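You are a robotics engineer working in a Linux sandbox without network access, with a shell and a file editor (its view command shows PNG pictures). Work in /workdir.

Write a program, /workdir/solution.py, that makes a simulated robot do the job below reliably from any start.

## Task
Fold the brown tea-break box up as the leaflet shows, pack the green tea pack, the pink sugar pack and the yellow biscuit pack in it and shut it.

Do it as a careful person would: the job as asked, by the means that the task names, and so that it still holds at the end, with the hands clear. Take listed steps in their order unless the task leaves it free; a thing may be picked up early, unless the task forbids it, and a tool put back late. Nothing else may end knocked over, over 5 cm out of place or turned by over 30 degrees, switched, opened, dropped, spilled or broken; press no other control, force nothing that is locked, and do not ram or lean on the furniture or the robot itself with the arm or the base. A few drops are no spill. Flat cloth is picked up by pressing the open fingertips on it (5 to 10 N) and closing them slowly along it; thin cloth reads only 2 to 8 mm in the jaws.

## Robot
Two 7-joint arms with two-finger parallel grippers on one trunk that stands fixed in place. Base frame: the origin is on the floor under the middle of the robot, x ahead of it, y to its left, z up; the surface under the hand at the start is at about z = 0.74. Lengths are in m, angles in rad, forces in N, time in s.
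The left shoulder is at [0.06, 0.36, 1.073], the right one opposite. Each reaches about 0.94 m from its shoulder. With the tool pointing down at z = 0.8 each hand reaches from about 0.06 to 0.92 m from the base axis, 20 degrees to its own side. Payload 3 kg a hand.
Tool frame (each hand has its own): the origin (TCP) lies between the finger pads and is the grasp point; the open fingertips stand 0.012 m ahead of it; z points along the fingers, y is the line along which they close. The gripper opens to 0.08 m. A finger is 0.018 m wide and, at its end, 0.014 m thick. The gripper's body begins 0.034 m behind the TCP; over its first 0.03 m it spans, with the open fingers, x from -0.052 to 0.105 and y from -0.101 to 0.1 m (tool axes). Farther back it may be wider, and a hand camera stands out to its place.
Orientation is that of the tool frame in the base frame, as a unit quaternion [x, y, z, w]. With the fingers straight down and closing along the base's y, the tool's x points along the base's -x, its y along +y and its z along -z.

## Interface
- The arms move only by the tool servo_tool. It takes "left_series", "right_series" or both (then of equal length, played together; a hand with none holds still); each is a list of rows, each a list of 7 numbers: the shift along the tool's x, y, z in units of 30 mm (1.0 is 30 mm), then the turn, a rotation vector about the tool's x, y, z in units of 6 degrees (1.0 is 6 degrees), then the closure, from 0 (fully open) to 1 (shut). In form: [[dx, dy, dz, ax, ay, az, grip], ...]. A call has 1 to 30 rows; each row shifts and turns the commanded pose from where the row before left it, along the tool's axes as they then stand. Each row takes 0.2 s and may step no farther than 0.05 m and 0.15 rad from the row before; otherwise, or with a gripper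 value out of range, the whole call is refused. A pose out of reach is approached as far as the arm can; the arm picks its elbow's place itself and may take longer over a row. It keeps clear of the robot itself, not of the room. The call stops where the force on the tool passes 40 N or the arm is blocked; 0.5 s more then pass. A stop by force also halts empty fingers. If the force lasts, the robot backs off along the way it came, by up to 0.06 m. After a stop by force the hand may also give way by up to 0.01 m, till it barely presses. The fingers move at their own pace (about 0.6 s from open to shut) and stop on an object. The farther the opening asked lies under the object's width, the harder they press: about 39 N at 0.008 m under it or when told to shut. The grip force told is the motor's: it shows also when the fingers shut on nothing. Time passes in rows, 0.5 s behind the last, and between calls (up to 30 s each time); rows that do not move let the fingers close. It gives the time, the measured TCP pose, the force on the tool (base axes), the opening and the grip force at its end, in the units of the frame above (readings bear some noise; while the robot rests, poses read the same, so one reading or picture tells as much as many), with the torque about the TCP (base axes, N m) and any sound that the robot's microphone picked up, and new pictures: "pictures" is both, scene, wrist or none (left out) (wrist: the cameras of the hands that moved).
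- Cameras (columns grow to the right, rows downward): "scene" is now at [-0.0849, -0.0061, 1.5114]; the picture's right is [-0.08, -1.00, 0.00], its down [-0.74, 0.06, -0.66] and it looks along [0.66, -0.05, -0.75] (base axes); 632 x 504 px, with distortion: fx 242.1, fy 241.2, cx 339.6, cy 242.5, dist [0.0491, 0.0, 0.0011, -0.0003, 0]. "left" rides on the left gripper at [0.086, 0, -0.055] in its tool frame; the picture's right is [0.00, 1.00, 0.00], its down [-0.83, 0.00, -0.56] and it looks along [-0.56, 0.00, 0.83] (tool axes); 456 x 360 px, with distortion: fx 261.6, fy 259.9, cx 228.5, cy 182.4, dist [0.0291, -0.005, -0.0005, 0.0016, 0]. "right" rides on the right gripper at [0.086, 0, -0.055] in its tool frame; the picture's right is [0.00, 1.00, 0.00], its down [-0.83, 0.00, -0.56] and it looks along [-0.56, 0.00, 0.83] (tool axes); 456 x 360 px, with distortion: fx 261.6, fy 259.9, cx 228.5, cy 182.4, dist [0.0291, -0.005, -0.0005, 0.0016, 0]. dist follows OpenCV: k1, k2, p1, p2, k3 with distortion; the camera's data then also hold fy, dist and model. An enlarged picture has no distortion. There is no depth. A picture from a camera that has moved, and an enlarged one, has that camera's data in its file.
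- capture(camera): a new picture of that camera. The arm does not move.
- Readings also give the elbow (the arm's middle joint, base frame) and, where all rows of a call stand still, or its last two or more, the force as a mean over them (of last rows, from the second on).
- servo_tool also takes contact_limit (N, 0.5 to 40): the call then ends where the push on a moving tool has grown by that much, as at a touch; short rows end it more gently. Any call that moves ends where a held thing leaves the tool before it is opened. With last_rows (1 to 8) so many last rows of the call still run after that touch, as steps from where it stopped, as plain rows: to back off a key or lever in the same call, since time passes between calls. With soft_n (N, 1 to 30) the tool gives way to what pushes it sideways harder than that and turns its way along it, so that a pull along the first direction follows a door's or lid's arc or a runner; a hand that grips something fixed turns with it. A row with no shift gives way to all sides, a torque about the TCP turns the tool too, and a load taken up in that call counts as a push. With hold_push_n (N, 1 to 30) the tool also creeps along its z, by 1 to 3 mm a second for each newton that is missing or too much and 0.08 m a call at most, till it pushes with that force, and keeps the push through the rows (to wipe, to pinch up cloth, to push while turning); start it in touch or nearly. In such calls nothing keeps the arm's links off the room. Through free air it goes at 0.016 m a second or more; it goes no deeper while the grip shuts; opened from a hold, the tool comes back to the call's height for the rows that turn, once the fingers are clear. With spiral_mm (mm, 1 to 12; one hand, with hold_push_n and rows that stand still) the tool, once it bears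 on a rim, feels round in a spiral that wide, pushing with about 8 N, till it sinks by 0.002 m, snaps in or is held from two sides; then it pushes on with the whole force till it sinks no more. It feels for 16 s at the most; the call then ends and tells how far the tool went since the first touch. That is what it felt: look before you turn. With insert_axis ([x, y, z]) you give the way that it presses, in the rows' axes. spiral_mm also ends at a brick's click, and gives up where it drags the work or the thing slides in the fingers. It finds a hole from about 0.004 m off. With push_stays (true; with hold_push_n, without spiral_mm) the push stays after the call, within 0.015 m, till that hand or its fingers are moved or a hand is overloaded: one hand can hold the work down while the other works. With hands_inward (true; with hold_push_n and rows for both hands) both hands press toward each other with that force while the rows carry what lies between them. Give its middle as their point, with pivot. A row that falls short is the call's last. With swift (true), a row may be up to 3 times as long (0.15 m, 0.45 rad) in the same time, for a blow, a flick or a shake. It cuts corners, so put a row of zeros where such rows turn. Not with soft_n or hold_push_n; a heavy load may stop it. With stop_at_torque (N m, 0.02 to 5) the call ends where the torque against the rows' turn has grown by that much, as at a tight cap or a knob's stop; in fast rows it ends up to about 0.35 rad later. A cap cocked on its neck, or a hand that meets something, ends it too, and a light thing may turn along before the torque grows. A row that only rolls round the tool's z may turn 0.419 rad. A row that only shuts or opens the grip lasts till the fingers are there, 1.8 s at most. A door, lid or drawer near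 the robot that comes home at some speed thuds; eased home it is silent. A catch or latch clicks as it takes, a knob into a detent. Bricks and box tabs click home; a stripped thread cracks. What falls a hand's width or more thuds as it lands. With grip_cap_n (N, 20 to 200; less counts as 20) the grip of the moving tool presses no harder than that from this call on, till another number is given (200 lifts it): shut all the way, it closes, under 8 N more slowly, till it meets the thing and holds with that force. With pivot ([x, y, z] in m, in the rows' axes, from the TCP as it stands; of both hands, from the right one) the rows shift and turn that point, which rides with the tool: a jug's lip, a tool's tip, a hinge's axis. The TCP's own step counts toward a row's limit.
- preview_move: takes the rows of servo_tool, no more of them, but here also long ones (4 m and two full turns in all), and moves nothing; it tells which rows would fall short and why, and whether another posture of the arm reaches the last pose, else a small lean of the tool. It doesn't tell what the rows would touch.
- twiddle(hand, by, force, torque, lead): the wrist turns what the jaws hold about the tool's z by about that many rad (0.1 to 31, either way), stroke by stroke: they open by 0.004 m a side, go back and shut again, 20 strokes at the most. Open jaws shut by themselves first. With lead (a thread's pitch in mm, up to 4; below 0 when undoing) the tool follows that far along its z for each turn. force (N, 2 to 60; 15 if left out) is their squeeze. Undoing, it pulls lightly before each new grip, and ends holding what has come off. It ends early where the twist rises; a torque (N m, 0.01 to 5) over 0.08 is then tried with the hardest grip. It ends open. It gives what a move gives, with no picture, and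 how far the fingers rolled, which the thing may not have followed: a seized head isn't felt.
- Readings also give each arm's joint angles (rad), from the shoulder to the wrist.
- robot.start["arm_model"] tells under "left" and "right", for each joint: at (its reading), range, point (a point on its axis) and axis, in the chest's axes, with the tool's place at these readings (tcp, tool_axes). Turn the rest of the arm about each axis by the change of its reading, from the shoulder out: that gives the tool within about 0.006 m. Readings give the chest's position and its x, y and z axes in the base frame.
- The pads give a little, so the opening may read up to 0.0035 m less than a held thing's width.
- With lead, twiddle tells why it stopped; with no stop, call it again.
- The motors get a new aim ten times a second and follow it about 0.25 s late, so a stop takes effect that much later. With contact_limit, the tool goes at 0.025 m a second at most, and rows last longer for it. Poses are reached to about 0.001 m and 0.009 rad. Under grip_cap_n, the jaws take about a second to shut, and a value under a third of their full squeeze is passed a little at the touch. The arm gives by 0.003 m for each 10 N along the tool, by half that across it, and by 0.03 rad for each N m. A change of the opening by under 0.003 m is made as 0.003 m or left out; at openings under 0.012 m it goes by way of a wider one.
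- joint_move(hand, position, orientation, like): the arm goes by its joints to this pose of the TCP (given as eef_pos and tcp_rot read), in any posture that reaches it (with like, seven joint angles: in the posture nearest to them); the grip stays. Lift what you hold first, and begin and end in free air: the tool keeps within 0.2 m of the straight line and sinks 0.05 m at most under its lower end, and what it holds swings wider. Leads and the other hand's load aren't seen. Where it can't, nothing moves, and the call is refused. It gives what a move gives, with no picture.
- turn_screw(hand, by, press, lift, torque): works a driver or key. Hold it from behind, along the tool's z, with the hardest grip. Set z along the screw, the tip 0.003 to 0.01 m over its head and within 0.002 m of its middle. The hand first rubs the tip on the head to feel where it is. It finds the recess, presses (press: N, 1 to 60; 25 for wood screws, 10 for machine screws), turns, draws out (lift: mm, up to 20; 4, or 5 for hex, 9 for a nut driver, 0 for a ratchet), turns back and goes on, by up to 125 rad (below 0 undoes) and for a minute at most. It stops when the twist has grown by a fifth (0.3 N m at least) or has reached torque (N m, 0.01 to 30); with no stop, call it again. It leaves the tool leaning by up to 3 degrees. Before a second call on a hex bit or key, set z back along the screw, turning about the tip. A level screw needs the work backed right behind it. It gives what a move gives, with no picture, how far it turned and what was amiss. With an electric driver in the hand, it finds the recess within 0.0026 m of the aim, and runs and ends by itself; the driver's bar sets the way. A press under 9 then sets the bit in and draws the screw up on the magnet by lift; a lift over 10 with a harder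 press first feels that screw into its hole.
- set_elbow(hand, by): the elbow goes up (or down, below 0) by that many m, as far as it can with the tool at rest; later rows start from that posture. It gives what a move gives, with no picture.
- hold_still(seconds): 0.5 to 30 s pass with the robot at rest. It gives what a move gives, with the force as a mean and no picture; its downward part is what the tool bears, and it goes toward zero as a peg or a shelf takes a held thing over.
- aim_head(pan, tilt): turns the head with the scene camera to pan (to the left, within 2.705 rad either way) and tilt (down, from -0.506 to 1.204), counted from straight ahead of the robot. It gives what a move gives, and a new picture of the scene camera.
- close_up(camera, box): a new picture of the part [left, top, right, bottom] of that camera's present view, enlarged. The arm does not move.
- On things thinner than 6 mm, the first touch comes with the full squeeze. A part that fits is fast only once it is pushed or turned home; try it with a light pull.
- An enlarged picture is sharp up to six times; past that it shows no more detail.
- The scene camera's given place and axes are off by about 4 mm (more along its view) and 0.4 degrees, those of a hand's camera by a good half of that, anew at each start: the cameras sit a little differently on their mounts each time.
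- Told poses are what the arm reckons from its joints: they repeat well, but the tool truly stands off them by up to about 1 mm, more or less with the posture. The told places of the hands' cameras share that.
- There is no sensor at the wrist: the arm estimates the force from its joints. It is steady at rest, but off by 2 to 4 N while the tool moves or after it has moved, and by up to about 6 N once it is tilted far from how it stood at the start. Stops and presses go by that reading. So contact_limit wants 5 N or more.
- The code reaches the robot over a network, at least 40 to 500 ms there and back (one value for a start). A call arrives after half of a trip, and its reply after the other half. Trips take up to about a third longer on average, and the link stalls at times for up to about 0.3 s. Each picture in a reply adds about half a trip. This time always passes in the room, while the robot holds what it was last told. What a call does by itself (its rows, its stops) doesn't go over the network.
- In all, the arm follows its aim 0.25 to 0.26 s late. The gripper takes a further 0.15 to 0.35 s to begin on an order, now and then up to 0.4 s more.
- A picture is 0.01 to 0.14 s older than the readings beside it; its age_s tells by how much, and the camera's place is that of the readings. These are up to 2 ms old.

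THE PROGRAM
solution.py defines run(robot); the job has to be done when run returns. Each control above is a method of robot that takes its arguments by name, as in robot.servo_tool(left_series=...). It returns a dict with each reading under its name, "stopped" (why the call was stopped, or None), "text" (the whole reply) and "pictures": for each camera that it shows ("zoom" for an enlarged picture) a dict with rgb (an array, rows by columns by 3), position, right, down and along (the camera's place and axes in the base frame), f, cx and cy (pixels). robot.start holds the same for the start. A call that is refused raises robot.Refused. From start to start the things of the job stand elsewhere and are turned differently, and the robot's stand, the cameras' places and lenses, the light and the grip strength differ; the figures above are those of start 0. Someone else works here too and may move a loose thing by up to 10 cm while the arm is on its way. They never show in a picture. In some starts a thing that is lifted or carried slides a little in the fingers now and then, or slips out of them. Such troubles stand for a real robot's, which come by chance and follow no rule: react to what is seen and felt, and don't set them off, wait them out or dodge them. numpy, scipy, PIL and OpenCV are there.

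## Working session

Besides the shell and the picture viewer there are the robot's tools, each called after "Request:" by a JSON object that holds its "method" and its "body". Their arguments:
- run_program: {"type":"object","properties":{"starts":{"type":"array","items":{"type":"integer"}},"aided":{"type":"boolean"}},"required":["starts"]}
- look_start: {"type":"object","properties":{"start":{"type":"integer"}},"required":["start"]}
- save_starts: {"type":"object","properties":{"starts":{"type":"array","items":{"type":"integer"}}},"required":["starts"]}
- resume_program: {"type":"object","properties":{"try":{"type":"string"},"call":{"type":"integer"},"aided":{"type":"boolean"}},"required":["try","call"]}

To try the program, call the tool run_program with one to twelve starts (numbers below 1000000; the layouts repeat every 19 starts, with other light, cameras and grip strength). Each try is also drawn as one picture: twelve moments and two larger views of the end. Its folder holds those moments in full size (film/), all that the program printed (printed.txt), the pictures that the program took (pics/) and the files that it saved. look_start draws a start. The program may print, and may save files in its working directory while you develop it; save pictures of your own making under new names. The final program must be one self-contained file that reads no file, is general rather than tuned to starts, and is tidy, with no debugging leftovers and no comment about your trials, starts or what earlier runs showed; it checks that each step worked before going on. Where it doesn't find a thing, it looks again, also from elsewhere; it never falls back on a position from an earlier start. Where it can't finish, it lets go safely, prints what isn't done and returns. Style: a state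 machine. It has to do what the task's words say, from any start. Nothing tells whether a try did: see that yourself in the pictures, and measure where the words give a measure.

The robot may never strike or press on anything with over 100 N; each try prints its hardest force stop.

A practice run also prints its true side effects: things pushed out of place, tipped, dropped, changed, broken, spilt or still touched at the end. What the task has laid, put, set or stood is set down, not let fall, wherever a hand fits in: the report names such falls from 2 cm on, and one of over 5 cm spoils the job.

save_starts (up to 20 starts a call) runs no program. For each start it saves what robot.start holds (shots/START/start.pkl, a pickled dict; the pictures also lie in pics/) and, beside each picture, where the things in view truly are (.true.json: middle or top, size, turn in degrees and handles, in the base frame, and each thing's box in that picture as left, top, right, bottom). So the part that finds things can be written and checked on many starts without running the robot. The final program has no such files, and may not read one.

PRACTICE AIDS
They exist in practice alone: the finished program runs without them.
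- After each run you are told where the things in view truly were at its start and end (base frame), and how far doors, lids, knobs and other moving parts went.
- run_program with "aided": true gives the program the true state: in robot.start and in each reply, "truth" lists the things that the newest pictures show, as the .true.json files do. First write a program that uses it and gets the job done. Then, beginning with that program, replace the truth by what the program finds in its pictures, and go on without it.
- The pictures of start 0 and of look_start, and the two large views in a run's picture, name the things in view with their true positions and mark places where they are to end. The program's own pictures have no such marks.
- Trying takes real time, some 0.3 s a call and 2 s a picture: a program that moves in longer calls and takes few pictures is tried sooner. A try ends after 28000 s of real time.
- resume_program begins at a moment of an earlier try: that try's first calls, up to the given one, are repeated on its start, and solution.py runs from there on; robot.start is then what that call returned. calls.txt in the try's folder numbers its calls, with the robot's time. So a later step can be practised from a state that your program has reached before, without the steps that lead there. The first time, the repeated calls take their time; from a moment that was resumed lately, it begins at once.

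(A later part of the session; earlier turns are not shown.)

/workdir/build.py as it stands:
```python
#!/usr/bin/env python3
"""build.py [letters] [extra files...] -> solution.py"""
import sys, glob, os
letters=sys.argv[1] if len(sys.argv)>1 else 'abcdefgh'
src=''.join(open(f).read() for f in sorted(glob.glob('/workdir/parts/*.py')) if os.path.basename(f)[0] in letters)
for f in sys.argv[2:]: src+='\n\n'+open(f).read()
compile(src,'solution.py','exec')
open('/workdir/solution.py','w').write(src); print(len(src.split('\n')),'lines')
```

```bash
cd /workdir && ./build.py abcde && cp solution.py versions/v4.py && python3 -m pyflakes solution.py 2>&1 | head; awk 'length>120' solution.py | wc -l; grep -nE "open\(|pickle|truth|import " solution.py; grep -niE "trial|earlier run|start [0-9]|debug|probe" solution.py; diff versions/v3.py solution.py | grep -c '^[<>]'; sed -n 1,30p solution.py
```

```text
1899 lines
python3.13: No module named pyflakes
0
7:from collections import Counter, namedtuple
8:from contextlib import suppress
9:from enum import Enum
10:from functools import partial
11:from itertools import product
13:import cv2
14:import numpy as np
15:from scipy.optimize import least_squares
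16:from scipy.spatial.transform import Rotation
371:    def misses(trial):
372:        for (holder, key), value in zip(slots, trial):
421:               key=lambda trial: sum(Outline(view, trial).explained(5) for view in views))
35
"""Fold a roll-end mailer box, pack three packs in it and shut it.

Lengths are in mm and angles in degrees; they are converted where the robot is called.
The box's own frame has its origin under the middle of the base, X to the right, Y toward the
lid and Z up.  A "side" is -1 for left and +1 for right, both for the box and for the hands.
"""
from collections import Counter, namedtuple
from contextlib import suppress
from enum import Enum
from functools import partial
from itertools import product

import cv2
import numpy as np
from scipy.optimize import least_squares
from scipy.spatial.transform import Rotation

HAND = {-1: "left", 1: "right"}
TABLE_HEIGHT = 740.0


class Trouble(Exception):
    """A step did not work."""


# ------------------------------------------------------------------------------------ geometry

def vec(*values):
    return np.array(values, float)
```

Request:
{"method": "run_program", "body": {"starts": [163,164,165,166,167,168,169,170,171,172,173,174]}}

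```text
start 163: the program ran to its end; ended at 896 s after 488 calls; force stops 0; side effects: none; picture: runs/122_start163/film.png
truly, at the start (base frame, m): brown tea-break box middle [0.51, -0.074, 0.741], turned -72.0 degrees; green tea pack middle [0.558, 0.268, 0.749], turned -17.0 degrees; brown tea-break box inside top [0.514, -0.072, 0.743], turned -72.0 degrees; pink sugar pack middle [0.596, -0.395, 0.748], turned -33.0 degrees; yellow biscuit pack middle [0.424, -0.356, 0.749], turned -88.0 degrees; brown tea-break box left outer wall middle [0.469, 0.055, 0.741], turned to -0.0 degrees (shut 90.0, open 0.0); brown tea-break box left wall top middle [0.458, 0.088, 0.741], turned to 0.0 degrees (shut 90.0, open 0.0); brown tea-break box left inner wall middle [0.448, 0.121, 0.741], turned to 0.0 degrees (shut 90.0, open 0.0); brown tea-break box left back ear middle [0.556, 0.074, 0.741], turned to 0.0 degrees (shut 90.0, open 0.0); brown tea-break box right inner wall middle [0.572, -0.268, 0.741], turned to 0.0 degrees (shut 90.0, open 0.0); brown tea-break box left front ear middle [0.387, 0.019, 0.741], turned to -0.0 degrees (shut 90.0, open 0.0); brown tea-break box right wall top middle [0.562, -0.235, 0.741], turned to 0.0 degrees (shut 90.0, open 0.0); brown tea-break box back wall middle [0.596, -0.046, 0.741], turned to -0.0 degrees (shut 90.0, open 0.0); brown tea-break box right outer wall middle [0.551, -0.202, 0.741], turned to -0.0 degrees (shut 90.0, open 0.0); brown tea-break box front wall middle [0.424, -0.101, 0.741], turned to 0.0 degrees (shut 90.0, open 0.0); brown tea-break box left lid wing middle [0.646, 0.091, 0.741], turned to 0.0 degrees (shut 90.0, open 0.0)
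truly, at the end (base frame, m): brown tea-break box middle [0.527, 0.001, 0.741], turned -90.0 degrees; thumb nut middle [0.575, 0.52, 0.747], turned -90.0 degrees; cup sign middle [0.666, 0.515, 0.795], turned -90.0 degrees; thumb nut middle [0.575, 0.6, 0.747], turned -90.0 degrees; brown tea-break box left wall top middle [0.528, 0.101, 0.805], turned to 82.5 degrees (shut 90.0, open 0.0); brown tea-break box right wall top middle [0.527, -0.099, 0.805], turned to 81.0 degrees (shut 90.0, open 0.0); brown tea-break box left front ear middle [0.495, 0.101, 0.772], turned to 89.5 degrees (shut 90.0, open 0.0); brown tea-break box right front ear middle [0.494, -0.099, 0.772], turned to 89.5 degrees (shut 90.0, open 0.0); brown tea-break box left outer wall middle [0.528, 0.104, 0.773], turned to 89.6 degrees (shut 90.0, open 0.0); brown tea-break box right outer wall middle [0.527, -0.103, 0.773], turned to 89.6 degrees (shut 90.0, open 0.0); brown tea-break box left inner wall middle [0.528, 0.097, 0.774], turned to 96.8 degrees (shut 90.0, open 0.0); brown tea-break box right inner wall middle [0.527, -0.096, 0.775], turned to 98.3 degrees (shut 90.0, open 0.0); brown tea-break box left lid wing middle [0.529, 0.093, 0.779], turned to 89.1 degrees (shut 90.0, open 0.0); brown tea-break box right lid wing middle [0.528, -0.092, 0.779], turned to 89.1 degrees (shut 90.0, open 0.0); strainer middle [0.665, 0.615, 0.752], turned -90.0 degrees; brown tea-break box lid middle [0.528, 0.001, 0.802], turned to 91.4 degrees (shut 90.0, open 0.0)
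truly, parts that move: brown tea-break box left outer wall turns from 90 (shut) to 0 (open) degrees: -0 at the start, -1.4 to 90.4 on the way, 89.6 at the end; brown tea-break box left wall top turns from 90 (shut) to 0 (open) degrees: 0 at the start, -0.6 to 98.1 on the way, 82.5 at the end; brown tea-break box left inner wall turns from 90 (shut) to 0 (open) degrees: 0 at the start, -0.3 to 109.6 on the way, 96.8 at the end; brown tea-break box left back ear turns from 90 (shut) to 0 (open) degrees: 0 at the start, -73.1 to 142.1 on the way, 89.5 at the end; brown tea-break box right inner wall turns from 90 (shut) to 0 (open) degrees: 0 at the start, 0 to 110.6 on the way, 98.3 at the end; brown tea-break box left front ear turns from 90 (shut) to 0 (open) degrees: -0 at the start, -0 to 151.9 on the way, 89.5 at the end; brown tea-break box right wall top turns from 90 (shut) to 0 (open) degrees: 0 at the start, 0 to 98.7 on the way, 81 at the end; brown tea-break box back wall turns from 90 (shut) to 0 (open) degrees: -0 at the start, -0 to 160.7 on the way, 90.9 at the end
Trying to lay the three packs in the box: the yellow pack slipped out of the fingers.
Trying to lay the three packs in the box: row 1 steps farther than a row can; nothing moved.
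The box is folded, packed and shut.

start 164: the program ran to its end; ended at 884 s after 448 calls; force stops 0; side effects: none; picture: runs/122_start164/film.png
truly, at the start (base frame, m): brown tea-break box middle [0.427, -0.144, 0.741], turned -127.0 degrees; green tea pack middle [0.665, 0.224, 0.749], turned 97.0 degrees; brown tea-break box inside top [0.43, -0.147, 0.743], turned -127.0 degrees; pink sugar pack middle [0.526, -0.462, 0.748], turned 160.0 degrees; yellow biscuit pack middle [0.399, -0.417, 0.749], turned 112.0 degrees; brown tea-break box left inner wall middle [0.551, 0.018, 0.741], turned to 0.0 degrees (shut 90.0, open 0.0); brown tea-break box left wall top middle [0.53, -0.01, 0.741], turned to 0.0 degrees (shut 90.0, open 0.0); brown tea-break box left outer wall middle [0.509, -0.037, 0.741], turned to -0.0 degrees (shut 90.0, open 0.0); brown tea-break box left front ear middle [0.433, 0.01, 0.741], turned to -0.0 degrees (shut 90.0, open 0.0); brown tea-break box left back ear middle [0.574, -0.098, 0.741], turned to 0.0 degrees (shut 90.0, open 0.0); brown tea-break box right back ear middle [0.421, -0.299, 0.741], turned to 0.0 degrees (shut 90.0, open 0.0); box leaflet middle [0.816, -0.063, 0.873], turned -91.0 degrees; brown tea-break box right inner wall middle [0.303, -0.306, 0.741], turned to 0.0 degrees (shut 90.0, open 0.0); brown tea-break box right lid wing middle [0.5, -0.346, 0.741], turned to 0.0 degrees (shut 90.0, open 0.0); brown tea-break box right wall top middle [0.324, -0.279, 0.741], turned to 0.0 degrees (shut 90.0, open 0.0); brown tea-break box left lid wing middle [0.64, -0.162, 0.741], turned to 0.0 degrees (shut 90.0, open 0.0)
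truly, at the end (base frame, m): brown tea-break box middle [0.498, 0.0, 0.741], turned -90.0 degrees; cup sign middle [0.566, 0.465, 0.795], turned -90.0 degrees; thumb nut middle [0.475, 0.47, 0.747], turned -90.0 degrees; thumb nut middle [0.475, 0.55, 0.747], turned -90.0 degrees; drain funnel middle [0.665, 0.465, 0.778], turned -90.0 degrees; strainer middle [0.565, 0.565, 0.752], turned -90.0 degrees; drain bottle middle [0.665, 0.565, 0.8], turned -90.0 degrees; brown tea-break box right wall top middle [0.497, -0.1, 0.805], turned to 82.7 degrees (shut 90.0, open 0.0); brown tea-break box left wall top middle [0.498, 0.1, 0.805], turned to 82.0 degrees (shut 90.0, open 0.0); brown tea-break box right outer wall middle [0.497, -0.104, 0.773], turned to 89.6 degrees (shut 90.0, open 0.0); brown tea-break box left outer wall middle [0.498, 0.103, 0.773], turned to 89.6 degrees (shut 90.0, open 0.0); brown tea-break box left front ear middle [0.465, 0.1, 0.772], turned to 89.5 degrees (shut 90.0, open 0.0); brown tea-break box right front ear middle [0.464, -0.1, 0.772], turned to 89.5 degrees (shut 90.0, open 0.0); brown tea-break box right inner wall middle [0.497, -0.096, 0.774], turned to 96.6 degrees (shut 90.0, open 0.0); brown tea-break box left inner wall middle [0.498, 0.096, 0.774], turned to 97.3 degrees (shut 90.0, open 0.0); brown tea-break box right lid wing middle [0.498, -0.092, 0.779], turned to 89.1 degrees (shut 90.0, open 0.0)
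truly, parts that move: brown tea-break box left inner wall turns from 90 (shut) to 0 (open) degrees: 0 at the start, -0.2 to 109.9 on the way, 97.3 at the end; brown tea-break box left wall top turns from 90 (shut) to 0 (open) degrees: 0 at the start, -0.8 to 99.1 on the way, 82 at the end; brown tea-break box left outer wall turns from 90 (shut) to 0 (open) degrees: -0 at the start, -1.5 to 90.4 on the way, 89.6 at the end; brown tea-break box left front ear turns from 90 (shut) to 0 (open) degrees: -0 at the start, -0 to 154.3 on the way, 89.5 at the end; brown tea-break box left back ear turns from 90 (shut) to 0 (open) degrees: 0 at the start, -68.9 to 145.3 on the way, 89.5 at the end; brown tea-break box right back ear turns from 90 (shut) to 0 (open) degrees: 0 at the start, -68.9 to 146.1 on the way, 89.5 at the end; brown tea-break box right inner wall turns from 90 (shut) to 0 (open) degrees: 0 at the start, 0 to 101.8 on the way, 96.6 at the end; brown tea-break box right lid wing turns from 90 (shut) to 0 (open) degrees: 0 at the start, 0 to 140.6 on the way, 89.1 at the end
Trying to shut the lid: stopped in row 3 (right hand): the held thing left the tool; the commanded pose is now the measured one.
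The box is folded, packed and shut.

start 165: the program ran to its end; ended at 789 s after 424 calls; force stops 0; side effects: none; picture: runs/122_start165/film.png
truly, at the start (base frame, m): brown tea-break box middle [0.435, 0.0, 0.741], turned -61.0 degrees; green tea pack middle [0.575, 0.346, 0.749], turned 166.0 degrees; brown tea-break box inside top [0.439, 0.002, 0.743], turned -61.0 degrees; pink sugar pack middle [0.736, -0.255, 0.748], turned -8.0 degrees; yellow biscuit pack middle [0.498, -0.413, 0.749], turned -154.0 degrees; brown tea-break box back wall middle [0.515, 0.043, 0.741], turned to -0.0 degrees (shut 90.0, open 0.0); brown tea-break box left back ear middle [0.453, 0.153, 0.741], turned to 0.0 degrees (shut 90.0, open 0.0); brown tea-break box left lid wing middle [0.538, 0.188, 0.741], turned to 0.0 degrees (shut 90.0, open 0.0); brown tea-break box lid middle [0.592, 0.086, 0.741], turned to -0.0 degrees (shut 90.0, open 0.0); brown tea-break box left outer wall middle [0.37, 0.118, 0.741], turned to -0.0 degrees (shut 90.0, open 0.0); brown tea-break box right inner wall middle [0.533, -0.179, 0.741], turned to 0.0 degrees (shut 90.0, open 0.0); brown tea-break box right front ear middle [0.417, -0.154, 0.741], turned to -0.0 degrees (shut 90.0, open 0.0); brown tea-break box right wall top middle [0.517, -0.149, 0.741], turned to 0.0 degrees (shut 90.0, open 0.0); brown tea-break box tuck flap middle [0.667, 0.127, 0.741], turned to -0.0 degrees (shut 90.0, open 0.0); brown tea-break box left wall top middle [0.353, 0.149, 0.741], turned to 0.0 degrees (shut 90.0, open 0.0); brown tea-break box right outer wall middle [0.5, -0.119, 0.741], turned to -0.0 degrees (shut 90.0, open 0.0)
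truly, at the end (base frame, m): brown tea-break box middle [0.525, 0.002, 0.741], turned -90.0 degrees; thumb nut middle [0.525, 0.52, 0.747], turned -90.0 degrees; cup sign middle [0.616, 0.515, 0.795], turned -90.0 degrees; thumb nut middle [0.525, 0.6, 0.747], turned -90.0 degrees; brown tea-break box left wall top middle [0.526, 0.102, 0.805], turned to 83.9 degrees (shut 90.0, open 0.0); brown tea-break box right wall top middle [0.525, -0.098, 0.805], turned to 84.9 degrees (shut 90.0, open 0.0); strainer middle [0.615, 0.615, 0.752], turned -90.0 degrees; brown tea-break box left front ear middle [0.493, 0.102, 0.772], turned to 89.5 degrees (shut 90.0, open 0.0); brown tea-break box left outer wall middle [0.526, 0.105, 0.773], turned to 89.6 degrees (shut 90.0, open 0.0); brown tea-break box right outer wall middle [0.525, -0.102, 0.773], turned to 89.6 degrees (shut 90.0, open 0.0); brown tea-break box left inner wall middle [0.526, 0.098, 0.774], turned to 95.4 degrees (shut 90.0, open 0.0); brown tea-break box left lid wing middle [0.526, 0.094, 0.779], turned to 89.1 degrees (shut 90.0, open 0.0); brown tea-break box right inner wall middle [0.525, -0.095, 0.774], turned to 94.4 degrees (shut 90.0, open 0.0); brown tea-break box right lid wing middle [0.525, -0.091, 0.779], turned to 89.1 degrees (shut 90.0, open 0.0); drain bottle middle [0.715, 0.615, 0.8], turned -90.0 degrees; brown tea-break box lid middle [0.525, 0.002, 0.802], turned to 91.2 degrees (shut 90.0, open 0.0)
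truly, parts that move: brown tea-break box back wall turns from 90 (shut) to 0 (open) degrees: -0 at the start, -0 to 161.2 on the way, 91.1 at the end; brown tea-break box left back ear turns from 90 (shut) to 0 (open) degrees: 0 at the start, -74.8 to 145.9 on the way, 89.5 at the end; brown tea-break box left lid wing turns from 90 (shut) to 0 (open) degrees: 0 at the start, 0 to 139.9 on the way, 89.1 at the end; brown tea-break box lid turns from 90 (shut) to 0 (open) degrees: -0 at the start, -26.2 to 91.2 on the way, 91.2 at the end; brown tea-break box left outer wall turns from 90 (shut) to 0 (open) degrees: -0 at the start, -1.5 to 90.4 on the way, 89.6 at the end; brown tea-break box right inner wall turns from 90 (shut) to 0 (open) degrees: 0 at the start, 0 to 109 on the way, 94.4 at the end; brown tea-break box right front ear turns from 90 (shut) to 0 (open) degrees: -0 at the start, -0 to 152.9 on the way, 89.5 at the end; brown tea-break box right wall top turns from 90 (shut) to 0 (open) degrees: 0 at the start, 0 to 98.1 on the way, 84.9 at the end
The box is folded, packed and shut.

start 166: the program ran to its end; ended at 631 s after 315 calls; force stops 0; side effects: none; picture: runs/122_start166/film.png
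truly, at the start (base frame, m): brown tea-break box middle [0.418, 0.055, 0.741], turned -85.0 degrees; green tea pack middle [0.668, 0.28, 0.749], turned 6.0 degrees; brown tea-break box inside top [0.422, 0.055, 0.743], turned -85.0 degrees; pink sugar pack middle [0.383, -0.297, 0.748], turned -133.0 degrees; yellow biscuit pack middle [0.415, -0.468, 0.749], turned 91.0 degrees; brown tea-break box left back ear middle [0.496, 0.188, 0.741], turned to 0.0 degrees (shut 90.0, open 0.0); brown tea-break box left lid wing middle [0.588, 0.185, 0.741], turned to 0.0 degrees (shut 90.0, open 0.0); brown tea-break box left outer wall middle [0.407, 0.189, 0.741], turned to -0.0 degrees (shut 90.0, open 0.0); brown tea-break box back wall middle [0.509, 0.063, 0.741], turned to -0.0 degrees (shut 90.0, open 0.0); brown tea-break box lid middle [0.597, 0.07, 0.741], turned to -0.0 degrees (shut 90.0, open 0.0); brown tea-break box left wall top middle [0.404, 0.224, 0.741], turned to 0.0 degrees (shut 90.0, open 0.0); brown tea-break box left inner wall middle [0.401, 0.258, 0.741], turned to 0.0 degrees (shut 90.0, open 0.0); brown tea-break box tuck flap middle [0.682, 0.078, 0.741], turned to -0.0 degrees (shut 90.0, open 0.0); brown tea-break box left front ear middle [0.319, 0.173, 0.741], turned to -0.0 degrees (shut 90.0, open 0.0); cup sign middle [0.616, 0.465, 0.795], turned -90.0 degrees; brown tea-break box right inner wall middle [0.436, -0.148, 0.741], turned to 0.0 degrees (shut 90.0, open 0.0)
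truly, at the end (base frame, m): brown tea-break box middle [0.525, 0.001, 0.741], turned -90.0 degrees; green tea pack middle [0.668, 0.28, 0.749], turned 6.0 degrees; brown tea-break box inside top [0.529, 0.001, 0.743], turned -90.0 degrees; pink sugar pack middle [0.356, -0.361, 0.748], turned -135.0 degrees; yellow biscuit pack middle [0.415, -0.468, 0.749], turned 91.0 degrees; thumb nut middle [0.525, 0.47, 0.747], turned -90.0 degrees; cup sign middle [0.616, 0.465, 0.795], turned -90.0 degrees; thumb nut middle [0.525, 0.55, 0.747], turned -90.0 degrees; strainer middle [0.615, 0.565, 0.752], turned -90.0 degrees; brown tea-break box left lid wing middle [0.585, 0.117, 0.863], turned to 1.2 degrees (shut 90.0, open 0.0); drain funnel middle [0.715, 0.465, 0.778], turned -90.0 degrees; brown tea-break box right lid wing middle [0.585, -0.114, 0.863], turned to 0.7 degrees (shut 90.0, open 0.0); brown tea-break box left wall top middle [0.525, 0.102, 0.805], turned to 81.4 degrees (shut 90.0, open 0.0); brown tea-break box right wall top middle [0.525, -0.099, 0.805], turned to 80.8 degrees (shut 90.0, open 0.0); drain bottle middle [0.715, 0.565, 0.8], turned -90.0 degrees; brown tea-break box left outer wall middle [0.525, 0.105, 0.773], turned to 89.6 degrees (shut 90.0, open 0.0)
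truly, parts that move: brown tea-break box left back ear turns from 90 (shut) to 0 (open) degrees: 0 at the start, -73.6 to 150.7 on the way, 89.5 at the end; brown tea-break box left lid wing turns from 90 (shut) to 0 (open) degrees: 0 at the start, 0 to 7.4 on the way, 1.2 at the end; brown tea-break box left outer wall turns from 90 (shut) to 0 (open) degrees: -0 at the start, -1.8 to 90.4 on the way, 89.6 at the end; brown tea-break box back wall turns from 90 (shut) to 0 (open) degrees: -0 at the start, -0 to 160.8 on the way, 89.3 at the end; brown tea-break box lid turns from 90 (shut) to 0 (open) degrees: -0 at the start, -0.4 to 11.1 on the way, 0.6 at the end; brown tea-break box left wall top turns from 90 (shut) to 0 (open) degrees: 0 at the start, -0.7 to 97.9 on the way, 81.4 at the end; brown tea-break box left inner wall turns from 90 (shut) to 0 (open) degrees: 0 at the start, 0 to 107.8 on the way, 97.9 at the end; brown tea-break box tuck flap turns from 90 (shut) to 0 (open) degrees: -0 at the start, -1.3 to -0 on the way, -0.8 at the end
Trying to make room for folding: the fingers came down on the pink pack.
Trying to make room for folding: an arm fell short by 27 mm, 0 degrees.
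Trying to lay the three packs in the box: an arm fell short by 24 mm, 0 degrees.
Trying to lay the three packs in the box: an arm fell short by 27 mm, 1 degrees.
Trying to lay the three packs in the box: an arm fell short by 27 mm, 0 degrees.
Trying to lay the three packs in the box: an arm fell short by 28 mm, 1 degrees.
Trying to lay the three packs in the box: an arm fell short by 27 mm, 0 degrees.
Not done: lay the three packs in the box; fold the lid's wings and tuck flap; shut the lid

start 167: the program ran to its end; ended at 848 s after 473 calls; force stops 0; side effects: none; picture: runs/122_start167/film.png
truly, at the start (base frame, m): brown tea-break box middle [0.461, 0.006, 0.741], turned -99.0 degrees; green tea pack middle [0.719, 0.225, 0.749], turned -133.0 degrees; brown tea-break box inside top [0.464, 0.005, 0.743], turned -99.0 degrees; pink sugar pack middle [0.602, -0.294, 0.748], turned 31.0 degrees; yellow biscuit pack middle [0.426, -0.328, 0.749], turned -164.0 degrees; brown tea-break box left back ear middle [0.569, 0.116, 0.741], turned to 0.0 degrees (shut 90.0, open 0.0); brown tea-break box left outer wall middle [0.482, 0.139, 0.741], turned to -0.0 degrees (shut 90.0, open 0.0); brown tea-break box left wall top middle [0.487, 0.174, 0.741], turned to 0.0 degrees (shut 90.0, open 0.0); brown tea-break box left lid wing middle [0.657, 0.091, 0.741], turned to 0.0 degrees (shut 90.0, open 0.0); brown tea-break box back wall middle [0.55, -0.008, 0.741], turned to -0.0 degrees (shut 90.0, open 0.0); brown tea-break box left inner wall middle [0.493, 0.208, 0.741], turned to 0.0 degrees (shut 90.0, open 0.0); brown tea-break box lid middle [0.638, -0.022, 0.741], turned to -0.0 degrees (shut 90.0, open 0.0); brown tea-break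 box left front ear middle [0.392, 0.145, 0.741], turned to -0.0 degrees (shut 90.0, open 0.0); brown tea-break box front wall middle [0.371, 0.02, 0.741], turned to 0.0 degrees (shut 90.0, open 0.0); brown tea-break box right inner wall middle [0.428, -0.196, 0.741], turned to 0.0 degrees (shut 90.0, open 0.0); brown tea-break box tuck flap middle [0.722, -0.036, 0.741], turned to -0.0 degrees (shut 90.0, open 0.0)
truly, at the end (base frame, m): brown tea-break box middle [0.524, -0.001, 0.741], turned -91.0 degrees; thumb nut middle [0.575, 0.52, 0.747], turned -90.0 degrees; cup sign middle [0.666, 0.515, 0.795], turned -90.0 degrees; thumb nut middle [0.575, 0.6, 0.747], turned -90.0 degrees; brown tea-break box right wall top middle [0.522, -0.101, 0.805], turned to 80.4 degrees (shut 90.0, open 0.0); brown tea-break box left wall top middle [0.525, 0.1, 0.805], turned to 81.6 degrees (shut 90.0, open 0.0); brown tea-break box right outer wall middle [0.522, -0.104, 0.773], turned to 89.6 degrees (shut 90.0, open 0.0); brown tea-break box left outer wall middle [0.525, 0.103, 0.773], turned to 89.6 degrees (shut 90.0, open 0.0); brown tea-break box right inner wall middle [0.522, -0.097, 0.775], turned to 98.8 degrees (shut 90.0, open 0.0); brown tea-break box right lid wing middle [0.523, -0.093, 0.779], turned to 89.1 degrees (shut 90.0, open 0.0); brown tea-break box left inner wall middle [0.525, 0.096, 0.774], turned to 97.7 degrees (shut 90.0, open 0.0); brown tea-break box left lid wing middle [0.526, 0.092, 0.779], turned to 89.1 degrees (shut 90.0, open 0.0); strainer middle [0.665, 0.615, 0.752], turned -90.0 degrees; brown tea-break box lid middle [0.524, -0.001, 0.802], turned to 91.5 degrees (shut 90.0, open 0.0)
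truly, parts that move: brown tea-break box left back ear turns from 90 (shut) to 0 (open) degrees: 0 at the start, -74 to 148.7 on the way, 89.5 at the end; brown tea-break box left outer wall turns from 90 (shut) to 0 (open) degrees: -0 at the start, -1.4 to 90.4 on the way, 89.6 at the end; brown tea-break box left wall top turns from 90 (shut) to 0 (open) degrees: 0 at the start, -0.6 to 97.9 on the way, 81.6 at the end; brown tea-break box left lid wing turns from 90 (shut) to 0 (open) degrees: 0 at the start, 0 to 145.6 on the way, 89.1 at the end; brown tea-break box back wall turns from 90 (shut) to 0 (open) degrees: -0 at the start, -0 to 161 on the way, 90.8 at the end; brown tea-break box left inner wall turns from 90 (shut) to 0 (open) degrees: 0 at the start, 0 to 109.5 on the way, 97.7 at the end; brown tea-break box lid turns from 90 (shut) to 0 (open) degrees: -0 at the start, -26.6 to 91.5 on the way, 91.5 at the end; brown tea-break box left front ear turns from 90 (shut) to 0 (open) degrees: -0 at the start, -0 to 154.1 on the way, 89.5 at the end
The box is folded, packed and shut.

start 168: the program ran to its end; ended at 746 s after 433 calls; force stops 0; side effects: none; picture: runs/122_start168/film.png
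truly, at the start (base frame, m): brown tea-break box middle [0.512, -0.163, 0.741], turned 42.0 degrees; green tea pack middle [0.652, 0.211, 0.749], turned -67.0 degrees; brown tea-break box inside top [0.509, -0.16, 0.743], turned 42.0 degrees; pink sugar pack middle [0.743, -0.332, 0.748], turned -61.0 degrees; yellow biscuit pack middle [0.517, -0.418, 0.749], turned 47.0 degrees; brown tea-break box right back ear middle [0.547, -0.013, 0.741], turned to 0.0 degrees (shut 90.0, open 0.0); brown tea-break box right lid wing middle [0.478, 0.048, 0.741], turned to 0.0 degrees (shut 90.0, open 0.0); brown tea-break box right wall top middle [0.639, -0.051, 0.741], turned to 0.0 degrees (shut 90.0, open 0.0); brown tea-break box right inner wall middle [0.664, -0.028, 0.741], turned to 0.0 degrees (shut 90.0, open 0.0); brown tea-break box right outer wall middle [0.613, -0.074, 0.741], turned to -0.0 degrees (shut 90.0, open 0.0); brown tea-break box left front ear middle [0.477, -0.314, 0.741], turned to -0.0 degrees (shut 90.0, open 0.0); brown tea-break box left wall top middle [0.385, -0.276, 0.741], turned to -0.0 degrees (shut 90.0, open 0.0); brown tea-break box left outer wall middle [0.411, -0.253, 0.741], turned to -0.0 degrees (shut 90.0, open 0.0); brown tea-break box left inner wall middle [0.359, -0.299, 0.741], turned to 0.0 degrees (shut 90.0, open 0.0); brown tea-break box back wall middle [0.452, -0.096, 0.741], turned to -0.0 degrees (shut 90.0, open 0.0); brown tea-break box lid middle [0.393, -0.029, 0.741], turned to -0.0 degrees (shut 90.0, open 0.0)
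truly, at the end (base frame, m): brown tea-break box middle [0.525, 0.0, 0.741], turned -91.0 degrees; thumb nut middle [0.575, 0.52, 0.747], turned -90.0 degrees; cup sign middle [0.666, 0.515, 0.795], turned -90.0 degrees; thumb nut middle [0.575, 0.6, 0.747], turned -90.0 degrees; brown tea-break box right wall top middle [0.523, -0.1, 0.805], turned to 82.6 degrees (shut 90.0, open 0.0); brown tea-break box left wall top middle [0.528, 0.1, 0.805], turned to 81.1 degrees (shut 90.0, open 0.0); brown tea-break box right outer wall middle [0.523, -0.104, 0.773], turned to 89.6 degrees (shut 90.0, open 0.0); brown tea-break box left outer wall middle [0.528, 0.103, 0.773], turned to 89.6 degrees (shut 90.0, open 0.0); brown tea-break box right inner wall middle [0.523, -0.096, 0.774], turned to 96.7 degrees (shut 90.0, open 0.0); brown tea-break box left inner wall middle [0.528, 0.096, 0.775], turned to 98.1 degrees (shut 90.0, open 0.0); brown tea-break box right lid wing middle [0.524, -0.092, 0.779], turned to 89.1 degrees (shut 90.0, open 0.0); brown tea-break box left lid wing middle [0.529, 0.092, 0.779], turned to 89.1 degrees (shut 90.0, open 0.0); strainer middle [0.665, 0.615, 0.752], turned -90.0 degrees; brown tea-break box lid middle [0.526, 0.0, 0.802], turned to 91.5 degrees (shut 90.0, open 0.0); brown tea-break box front wall middle [0.466, 0.001, 0.773], turned to 89.3 degrees (shut 90.0, open 0.0); brown tea-break box tuck flap middle [0.469, 0.001, 0.772], turned to 88.1 degrees (shut 90.0, open 0.0)
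truly, parts that move: brown tea-break box right back ear turns from 90 (shut) to 0 (open) degrees: 0 at the start, -68.3 to 146.8 on the way, 89.5 at the end; brown tea-break box right lid wing turns from 90 (shut) to 0 (open) degrees: 0 at the start, 0 to 142.7 on the way, 89.1 at the end; brown tea-break box right wall top turns from 90 (shut) to 0 (open) degrees: 0 at the start, 0 to 98.1 on the way, 82.6 at the end; brown tea-break box right inner wall turns from 90 (shut) to 0 (open) degrees: 0 at the start, 0 to 108.2 on the way, 96.7 at the end; brown tea-break box right outer wall turns from 90 (shut) to 0 (open) degrees: -0 at the start, -1.7 to 90.4 on the way, 89.6 at the end; brown tea-break box left front ear turns from 90 (shut) to 0 (open) degrees: -0 at the start, -0 to 153.3 on the way, 89.5 at the end; brown tea-break box left wall top turns from 90 (shut) to 0 (open) degrees: -0 at the start, -0.6 to 97.3 on the way, 81.1 at the end; brown tea-break box left outer wall turns from 90 (shut) to 0 (open) degrees: -0 at the start, -1.5 to 90.3 on the way, 89.6 at the end
The box is folded, packed and shut.

start 169: the program ran to its end; ended at 747 s after 438 calls; force stops 0; side effects: none; picture: runs/122_start169/film.png
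truly, at the start (base frame, m): brown tea-break box middle [0.382, 0.026, 0.741], turned -92.0 degrees; green tea pack middle [0.502, 0.293, 0.749], turned -153.0 degrees; brown tea-break box inside top [0.386, 0.026, 0.743], turned -92.0 degrees; pink sugar pack middle [0.486, -0.276, 0.748], turned -145.0 degrees; yellow biscuit pack middle [0.618, -0.251, 0.749], turned -9.0 degrees; brown tea-break box left back ear middle [0.475, 0.149, 0.741], turned to 0.0 degrees (shut 90.0, open 0.0); brown tea-break box left lid wing middle [0.566, 0.135, 0.741], turned to 0.0 degrees (shut 90.0, open 0.0); brown tea-break box left wall top middle [0.388, 0.196, 0.741], turned to 0.0 degrees (shut 90.0, open 0.0); brown tea-break box left inner wall middle [0.389, 0.23, 0.741], turned to 0.0 degrees (shut 90.0, open 0.0); brown tea-break box left outer wall middle [0.386, 0.161, 0.741], turned to -0.0 degrees (shut 90.0, open 0.0); brown tea-break box back wall middle [0.472, 0.023, 0.741], turned to -0.0 degrees (shut 90.0, open 0.0); brown tea-break box lid middle [0.561, 0.02, 0.741], turned to -0.0 degrees (shut 90.0, open 0.0); brown tea-break box tuck flap middle [0.646, 0.017, 0.741], turned to -0.0 degrees (shut 90.0, open 0.0); brown tea-break box left front ear middle [0.297, 0.155, 0.741], turned to -0.0 degrees (shut 90.0, open 0.0); brown tea-break box right lid wing middle [0.558, -0.096, 0.741], turned to 0.0 degrees (shut 90.0, open 0.0); cup sign middle [0.566, 0.515, 0.795], turned -90.0 degrees
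truly, at the end (base frame, m): brown tea-break box middle [0.498, 0.001, 0.741], turned -91.0 degrees; cup sign middle [0.566, 0.515, 0.795], turned -90.0 degrees; thumb nut middle [0.475, 0.52, 0.747], turned -90.0 degrees; thumb nut middle [0.475, 0.6, 0.747], turned -90.0 degrees; drain funnel middle [0.665, 0.515, 0.778], turned -90.0 degrees; strainer middle [0.565, 0.615, 0.752], turned -90.0 degrees; brown tea-break box left wall top middle [0.499, 0.101, 0.805], turned to 84.6 degrees (shut 90.0, open 0.0); brown tea-break box right wall top middle [0.497, -0.1, 0.805], turned to 84.6 degrees (shut 90.0, open 0.0); drain bottle middle [0.665, 0.615, 0.8], turned -90.0 degrees; brown tea-break box left outer wall middle [0.499, 0.104, 0.773], turned to 89.6 degrees (shut 90.0, open 0.0); brown tea-break box right outer wall middle [0.497, -0.103, 0.773], turned to 89.6 degrees (shut 90.0, open 0.0); brown tea-break box left inner wall middle [0.499, 0.097, 0.774], turned to 94.7 degrees (shut 90.0, open 0.0); brown tea-break box right inner wall middle [0.497, -0.096, 0.774], turned to 94.7 degrees (shut 90.0, open 0.0); brown tea-break box left lid wing middle [0.5, 0.093, 0.779], turned to 89.1 degrees (shut 90.0, open 0.0); brown tea-break box right lid wing middle [0.498, -0.092, 0.779], turned to 89.1 degrees (shut 90.0, open 0.0); brown tea-break box lid middle [0.498, 0.001, 0.802], turned to 91.5 degrees (shut 90.0, open 0.0)
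truly, parts that move: brown tea-break box left back ear turns from 90 (shut) to 0 (open) degrees: 0 at the start, -69.2 to 144.1 on the way, 89.5 at the end; brown tea-break box left lid wing turns from 90 (shut) to 0 (open) degrees: 0 at the start, 0 to 141.4 on the way, 89.1 at the end; brown tea-break box left wall top turns from 90 (shut) to 0 (open) degrees: 0 at the start, -0.7 to 97.7 on the way, 84.6 at the end; brown tea-break box left inner wall turns from 90 (shut) to 0 (open) degrees: 0 at the start, 0 to 108.8 on the way, 94.7 at the end; brown tea-break box left outer wall turns from 90 (shut) to 0 (open) degrees: -0 at the start, -1.5 to 90.4 on the way, 89.6 at the end; brown tea-break box back wall turns from 90 (shut) to 0 (open) degrees: -0 at the start, -0 to 159.4 on the way, 90.8 at the end; brown tea-break box lid turns from 90 (shut) to 0 (open) degrees: -0 at the start, -26.2 to 91.5 on the way, 91.5 at the end; brown tea-break box tuck flap turns from 90 (shut) to 0 (open) degrees: -0 at the start, -1.5 to 119.1 on the way, 88.1 at the end
Trying to lay the three packs in the box: the green pack was moved.
The box is folded, packed and shut.

start 170: the program ran to its end; ended at 760 s after 430 calls; force stops 0; side effects: none; picture: runs/122_start170/film.png
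truly, at the start (base frame, m): brown tea-break box middle [0.567, 0.023, 0.741], turned -106.0 degrees; green tea pack middle [0.753, 0.263, 0.749], turned -86.0 degrees; brown tea-break box inside top [0.571, 0.022, 0.743], turned -106.0 degrees; pink sugar pack middle [0.767, -0.322, 0.748], turned 16.0 degrees; yellow biscuit pack middle [0.54, -0.338, 0.749], turned 170.0 degrees; brown tea-break box right inner wall middle [0.512, -0.174, 0.741], turned to 0.0 degrees (shut 90.0, open 0.0); brown tea-break box right wall top middle [0.521, -0.141, 0.741], turned to 0.0 degrees (shut 90.0, open 0.0); brown tea-break box right outer wall middle [0.53, -0.107, 0.741], turned to -0.0 degrees (shut 90.0, open 0.0); brown tea-break box right front ear middle [0.447, -0.074, 0.741], turned to -0.0 degrees (shut 90.0, open 0.0); brown tea-break box right back ear middle [0.619, -0.123, 0.741], turned to 0.0 degrees (shut 90.0, open 0.0); brown tea-break box left wall top middle [0.613, 0.187, 0.741], turned to 0.0 degrees (shut 90.0, open 0.0); brown tea-break box left outer wall middle [0.603, 0.153, 0.741], turned to -0.0 degrees (shut 90.0, open 0.0); brown tea-break box left front ear middle [0.515, 0.169, 0.741], turned to -0.0 degrees (shut 90.0, open 0.0); brown tea-break box left inner wall middle [0.622, 0.22, 0.741], turned to 0.0 degrees (shut 90.0, open 0.0); brown tea-break box left back ear middle [0.687, 0.12, 0.741], turned to 0.0 degrees (shut 90.0, open 0.0); brown tea-break box right lid wing middle [0.709, -0.137, 0.741], turned to 0.0 degrees (shut 90.0, open 0.0)
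truly, at the end (base frame, m): brown tea-break box middle [0.526, 0.001, 0.741], turned -91.0 degrees; thumb nut middle [0.675, 0.52, 0.747], turned -90.0 degrees; brown tea-break box left wall top middle [0.527, 0.101, 0.805], turned to 83.8 degrees (shut 90.0, open 0.0); brown tea-break box right wall top middle [0.524, -0.1, 0.805], turned to 81.4 degrees (shut 90.0, open 0.0); brown tea-break box left outer wall middle [0.527, 0.104, 0.773], turned to 89.6 degrees (shut 90.0, open 0.0); brown tea-break box right outer wall middle [0.524, -0.103, 0.773], turned to 89.6 degrees (shut 90.0, open 0.0); brown tea-break box left inner wall middle [0.527, 0.097, 0.774], turned to 95.5 degrees (shut 90.0, open 0.0); brown tea-break box right inner wall middle [0.524, -0.096, 0.775], turned to 97.9 degrees (shut 90.0, open 0.0); brown tea-break box left lid wing middle [0.528, 0.093, 0.779], turned to 89.1 degrees (shut 90.0, open 0.0); brown tea-break box right lid wing middle [0.525, -0.092, 0.779], turned to 89.1 degrees (shut 90.0, open 0.0); thumb nut middle [0.675, 0.6, 0.747], turned -90.0 degrees; brown tea-break box lid middle [0.526, 0.001, 0.802], turned to 91.3 degrees (shut 90.0, open 0.0)
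truly, parts that move: brown tea-break box right inner wall turns from 90 (shut) to 0 (open) degrees: 0 at the start, -0.1 to 109.6 on the way, 97.9 at the end; brown tea-break box right wall top turns from 90 (shut) to 0 (open) degrees: 0 at the start, -0.1 to 99.3 on the way, 81.4 at the end; brown tea-break box right outer wall turns from 90 (shut) to 0 (open) degrees: -0 at the start, -1.4 to 90.4 on the way, 89.6 at the end; brown tea-break box right front ear turns from 90 (shut) to 0 (open) degrees: -0 at the start, -0 to 152.1 on the way, 89.5 at the end; brown tea-break box right back ear turns from 90 (shut) to 0 (open) degrees: 0 at the start, -71.4 to 142.7 on the way, 89.5 at the end; brown tea-break box left wall top turns from 90 (shut) to 0 (open) degrees: 0 at the start, -0.6 to 98.9 on the way, 83.8 at the end; brown tea-break box left outer wall turns from 90 (shut) to 0 (open) degrees: -0 at the start, -1.4 to 90.4 on the way, 89.6 at the end; brown tea-break box left front ear turns from 90 (shut) to 0 (open) degrees: -0 at the start, -0 to 154.6 on the way, 89.5 at the end
The box is folded, packed and shut.

start 171: the program ran to its end; ended at 831 s after 440 calls; force stops 0; side effects: none; picture: runs/122_start171/film.png
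truly, at the start (base frame, m): brown tea-break box middle [0.573, 0.054, 0.741], turned -91.0 degrees; green tea pack middle [0.779, 0.272, 0.749], turned 152.0 degrees; brown tea-break box inside top [0.577, 0.054, 0.743], turned -91.0 degrees; pink sugar pack middle [0.674, -0.353, 0.748], turned 28.0 degrees; yellow biscuit pack middle [0.517, -0.256, 0.749], turned -128.0 degrees; brown tea-break box right inner wall middle [0.57, -0.15, 0.741], turned to 0.0 degrees (shut 90.0, open 0.0); brown tea-break box left wall top middle [0.576, 0.224, 0.741], turned to 0.0 degrees (shut 90.0, open 0.0); brown tea-break box left inner wall middle [0.576, 0.258, 0.741], turned to 0.0 degrees (shut 90.0, open 0.0); brown tea-break box left outer wall middle [0.575, 0.189, 0.741], turned to -0.0 degrees (shut 90.0, open 0.0); brown tea-break box left front ear middle [0.486, 0.181, 0.741], turned to -0.0 degrees (shut 90.0, open 0.0); brown tea-break box right wall top middle [0.57, -0.116, 0.741], turned to 0.0 degrees (shut 90.0, open 0.0); brown tea-break box left back ear middle [0.664, 0.179, 0.741], turned to 0.0 degrees (shut 90.0, open 0.0); brown tea-break box right outer wall middle [0.571, -0.081, 0.741], turned to -0.0 degrees (shut 90.0, open 0.0); brown tea-break box right front ear middle [0.482, -0.071, 0.741], turned to -0.0 degrees (shut 90.0, open 0.0); brown tea-break box right back ear middle [0.66, -0.074, 0.741], turned to 0.0 degrees (shut 90.0, open 0.0); brown tea-break box front wall middle [0.483, 0.055, 0.741], turned to 0.0 degrees (shut 90.0, open 0.0)
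truly, at the end (base frame, m): brown tea-break box middle [0.526, 0.001, 0.741], turned -91.0 degrees; thumb nut middle [0.675, 0.52, 0.747], turned -90.0 degrees; brown tea-break box left wall top middle [0.527, 0.101, 0.805], turned to 82.1 degrees (shut 90.0, open 0.0); brown tea-break box right wall top middle [0.525, -0.099, 0.805], turned to 82.9 degrees (shut 90.0, open 0.0); brown tea-break box right front ear middle [0.492, -0.099, 0.772], turned to 89.5 degrees (shut 90.0, open 0.0); brown tea-break box left outer wall middle [0.527, 0.104, 0.773], turned to 89.6 degrees (shut 90.0, open 0.0); brown tea-break box right outer wall middle [0.525, -0.103, 0.773], turned to 89.6 degrees (shut 90.0, open 0.0); brown tea-break box left inner wall middle [0.527, 0.097, 0.774], turned to 97.2 degrees (shut 90.0, open 0.0); brown tea-break box left lid wing middle [0.528, 0.093, 0.779], turned to 89.1 degrees (shut 90.0, open 0.0); brown tea-break box right inner wall middle [0.525, -0.096, 0.774], turned to 96.4 degrees (shut 90.0, open 0.0); brown tea-break box right lid wing middle [0.526, -0.092, 0.779], turned to 89.1 degrees (shut 90.0, open 0.0); thumb nut middle [0.675, 0.6, 0.747], turned -90.0 degrees; brown tea-break box lid middle [0.526, 0.001, 0.802], turned to 91.1 degrees (shut 90.0, open 0.0); brown tea-break box front wall middle [0.467, 0.001, 0.773], turned to 89.2 degrees (shut 90.0, open 0.0)
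truly, parts that move: brown tea-break box right inner wall turns from 90 (shut) to 0 (open) degrees: 0 at the start, 0 to 109.4 on the way, 96.4 at the end; brown tea-break box left wall top turns from 90 (shut) to 0 (open) degrees: 0 at the start, -0.6 to 97.6 on the way, 82.1 at the end; brown tea-break box left inner wall turns from 90 (shut) to 0 (open) degrees: 0 at the start, -0.1 to 109.7 on the way, 97.2 at the end; brown tea-break box left outer wall turns from 90 (shut) to 0 (open) degrees: -0 at the start, -1.4 to 90.4 on the way, 89.6 at the end; brown tea-break box left front ear turns from 90 (shut) to 0 (open) degrees: -0 at the start, -0 to 153.5 on the way, 89.5 at the end; brown tea-break box right wall top turns from 90 (shut) to 0 (open) degrees: 0 at the start, 0 to 98.5 on the way, 82.9 at the end; brown tea-break box left back ear turns from 90 (shut) to 0 (open) degrees: 0 at the start, -73.6 to 141.6 on the way, 89.5 at the end; brown tea-break box right outer wall turns from 90 (shut) to 0 (open) degrees: -0 at the start, -1.4 to 90.4 on the way, 89.6 at the end
The box is folded, packed and shut.

start 172: the program ran to its end; ended at 908 s after 545 calls; force stops 2, the hardest at 40 N; side effects: none; picture: runs/122_start172/film.png
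truly, at the start (base frame, m): brown tea-break box middle [0.456, 0.022, 0.741], turned -88.0 degrees; green tea pack middle [0.764, 0.262, 0.749], turned 165.0 degrees; brown tea-break box inside top [0.46, 0.022, 0.743], turned -88.0 degrees; pink sugar pack middle [0.527, -0.311, 0.748], turned -104.0 degrees; yellow biscuit pack middle [0.62, -0.225, 0.749], turned 92.0 degrees; brown tea-break box left lid wing middle [0.633, 0.142, 0.741], turned to 0.0 degrees (shut 90.0, open 0.0); brown tea-break box left back ear middle [0.541, 0.15, 0.741], turned to 0.0 degrees (shut 90.0, open 0.0); cup sign middle [0.666, 0.515, 0.795], turned -90.0 degrees; brown tea-break box left inner wall middle [0.45, 0.226, 0.741], turned to 0.0 degrees (shut 90.0, open 0.0); brown tea-break box right inner wall middle [0.462, -0.182, 0.741], turned to 0.0 degrees (shut 90.0, open 0.0); brown tea-break box right wall top middle [0.461, -0.148, 0.741], turned to 0.0 degrees (shut 90.0, open 0.0); brown tea-break box left wall top middle [0.451, 0.191, 0.741], turned to 0.0 degrees (shut 90.0, open 0.0); brown tea-break box right outer wall middle [0.46, -0.113, 0.741], turned to -0.0 degrees (shut 90.0, open 0.0); brown tea-break box left outer wall middle [0.452, 0.157, 0.741], turned to -0.0 degrees (shut 90.0, open 0.0); brown tea-break box right back ear middle [0.549, -0.102, 0.741], turned to 0.0 degrees (shut 90.0, open 0.0); thumb nut middle [0.575, 0.52, 0.747], turned -90.0 degrees
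truly, at the end (base frame, m): brown tea-break box middle [0.524, 0.0, 0.741], turned -91.0 degrees; thumb nut middle [0.575, 0.52, 0.747], turned -90.0 degrees; cup sign middle [0.666, 0.515, 0.795], turned -90.0 degrees; thumb nut middle [0.575, 0.6, 0.747], turned -90.0 degrees; brown tea-break box left wall top middle [0.525, 0.1, 0.805], turned to 83.6 degrees (shut 90.0, open 0.0); brown tea-break box right wall top middle [0.522, -0.1, 0.805], turned to 81.4 degrees (shut 90.0, open 0.0); brown tea-break box left front ear middle [0.492, 0.101, 0.772], turned to 89.5 degrees (shut 90.0, open 0.0); brown tea-break box left outer wall middle [0.525, 0.104, 0.773], turned to 89.6 degrees (shut 90.0, open 0.0); brown tea-break box right outer wall middle [0.522, -0.103, 0.773], turned to 89.6 degrees (shut 90.0, open 0.0); brown tea-break box left inner wall middle [0.525, 0.097, 0.774], turned to 95.7 degrees (shut 90.0, open 0.0); brown tea-break box right inner wall middle [0.522, -0.096, 0.775], turned to 97.9 degrees (shut 90.0, open 0.0); brown tea-break box left lid wing middle [0.526, 0.093, 0.779], turned to 89.1 degrees (shut 90.0, open 0.0); brown tea-break box right lid wing middle [0.523, -0.092, 0.779], turned to 89.1 degrees (shut 90.0, open 0.0); strainer middle [0.665, 0.615, 0.752], turned -90.0 degrees; brown tea-break box lid middle [0.524, 0.0, 0.802], turned to 91.5 degrees (shut 90.0, open 0.0)
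truly, parts that move: brown tea-break box left lid wing turns from 90 (shut) to 0 (open) degrees: 0 at the start, 0 to 146.8 on the way, 89.1 at the end; brown tea-break box left back ear turns from 90 (shut) to 0 (open) degrees: 0 at the start, -68.5 to 143.1 on the way, 89.5 at the end; brown tea-break box left inner wall turns from 90 (shut) to 0 (open) degrees: 0 at the start, -0.2 to 110.9 on the way, 95.7 at the end; brown tea-break box right inner wall turns from 90 (shut) to 0 (open) degrees: 0 at the start, 0 to 109.8 on the way, 97.9 at the end; brown tea-break box right wall top turns from 90 (shut) to 0 (open) degrees: 0 at the start, 0 to 98.3 on the way, 81.4 at the end; brown tea-break box left wall top turns from 90 (shut) to 0 (open) degrees: 0 at the start, -0.6 to 97.8 on the way, 83.6 at the end; brown tea-break box right outer wall turns from 90 (shut) to 0 (open) degrees: -0 at the start, -1.3 to 90.4 on the way, 89.6 at the end; brown tea-break box left outer wall turns from 90 (shut) to 0 (open) degrees: -0 at the start, -1.6 to 90.4 on the way, 89.6 at the end
Trying to fold the front wall up: stopped in row 10 (left hand): the force on the tool passed its limit at 40 N (the readings are from after the stop); the commanded pose is now the measured one.
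Trying to lay the three packs in the box: the yellow pack slipped out of the fingers.
The box is folded, packed and shut.

start 173: the program ran to its end; ended at 907 s after 448 calls; force stops 0; side effects: none; picture: runs/122_start173/film.png
truly, at the start (base frame, m): brown tea-break box middle [0.526, -0.035, 0.741], turned 116.0 degrees; green tea pack middle [0.789, 0.237, 0.749], turned 81.0 degrees; brown tea-break box inside top [0.522, -0.037, 0.743], turned 116.0 degrees; pink sugar pack middle [0.643, -0.342, 0.748], turned 58.0 degrees; yellow biscuit pack middle [0.472, -0.311, 0.749], turned 63.0 degrees; brown tea-break box right outer wall middle [0.467, 0.087, 0.741], turned to -0.0 degrees (shut 90.0, open 0.0); brown tea-break box right wall top middle [0.451, 0.118, 0.741], turned to 0.0 degrees (shut 90.0, open 0.0); brown tea-break box right inner wall middle [0.437, 0.149, 0.741], turned to 0.0 degrees (shut 90.0, open 0.0); brown tea-break box right front ear middle [0.551, 0.117, 0.741], turned to -0.0 degrees (shut 90.0, open 0.0); brown tea-break box right back ear middle [0.39, 0.04, 0.741], turned to 0.0 degrees (shut 90.0, open 0.0); brown tea-break box left back ear middle [0.5, -0.187, 0.741], turned to 0.0 degrees (shut 90.0, open 0.0); brown tea-break box left lid wing middle [0.414, -0.217, 0.741], turned to 0.0 degrees (shut 90.0, open 0.0); brown tea-break box front wall middle [0.607, 0.004, 0.741], turned to 0.0 degrees (shut 90.0, open 0.0); brown tea-break box back wall middle [0.444, -0.075, 0.741], turned to -0.0 degrees (shut 90.0, open 0.0); brown tea-break box left wall top middle [0.6, -0.188, 0.741], turned to 0.0 degrees (shut 90.0, open 0.0); brown tea-break box left inner wall middle [0.615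, -0.219, 0.741], turned to 0.0 degrees (shut 90.0, open 0.0)
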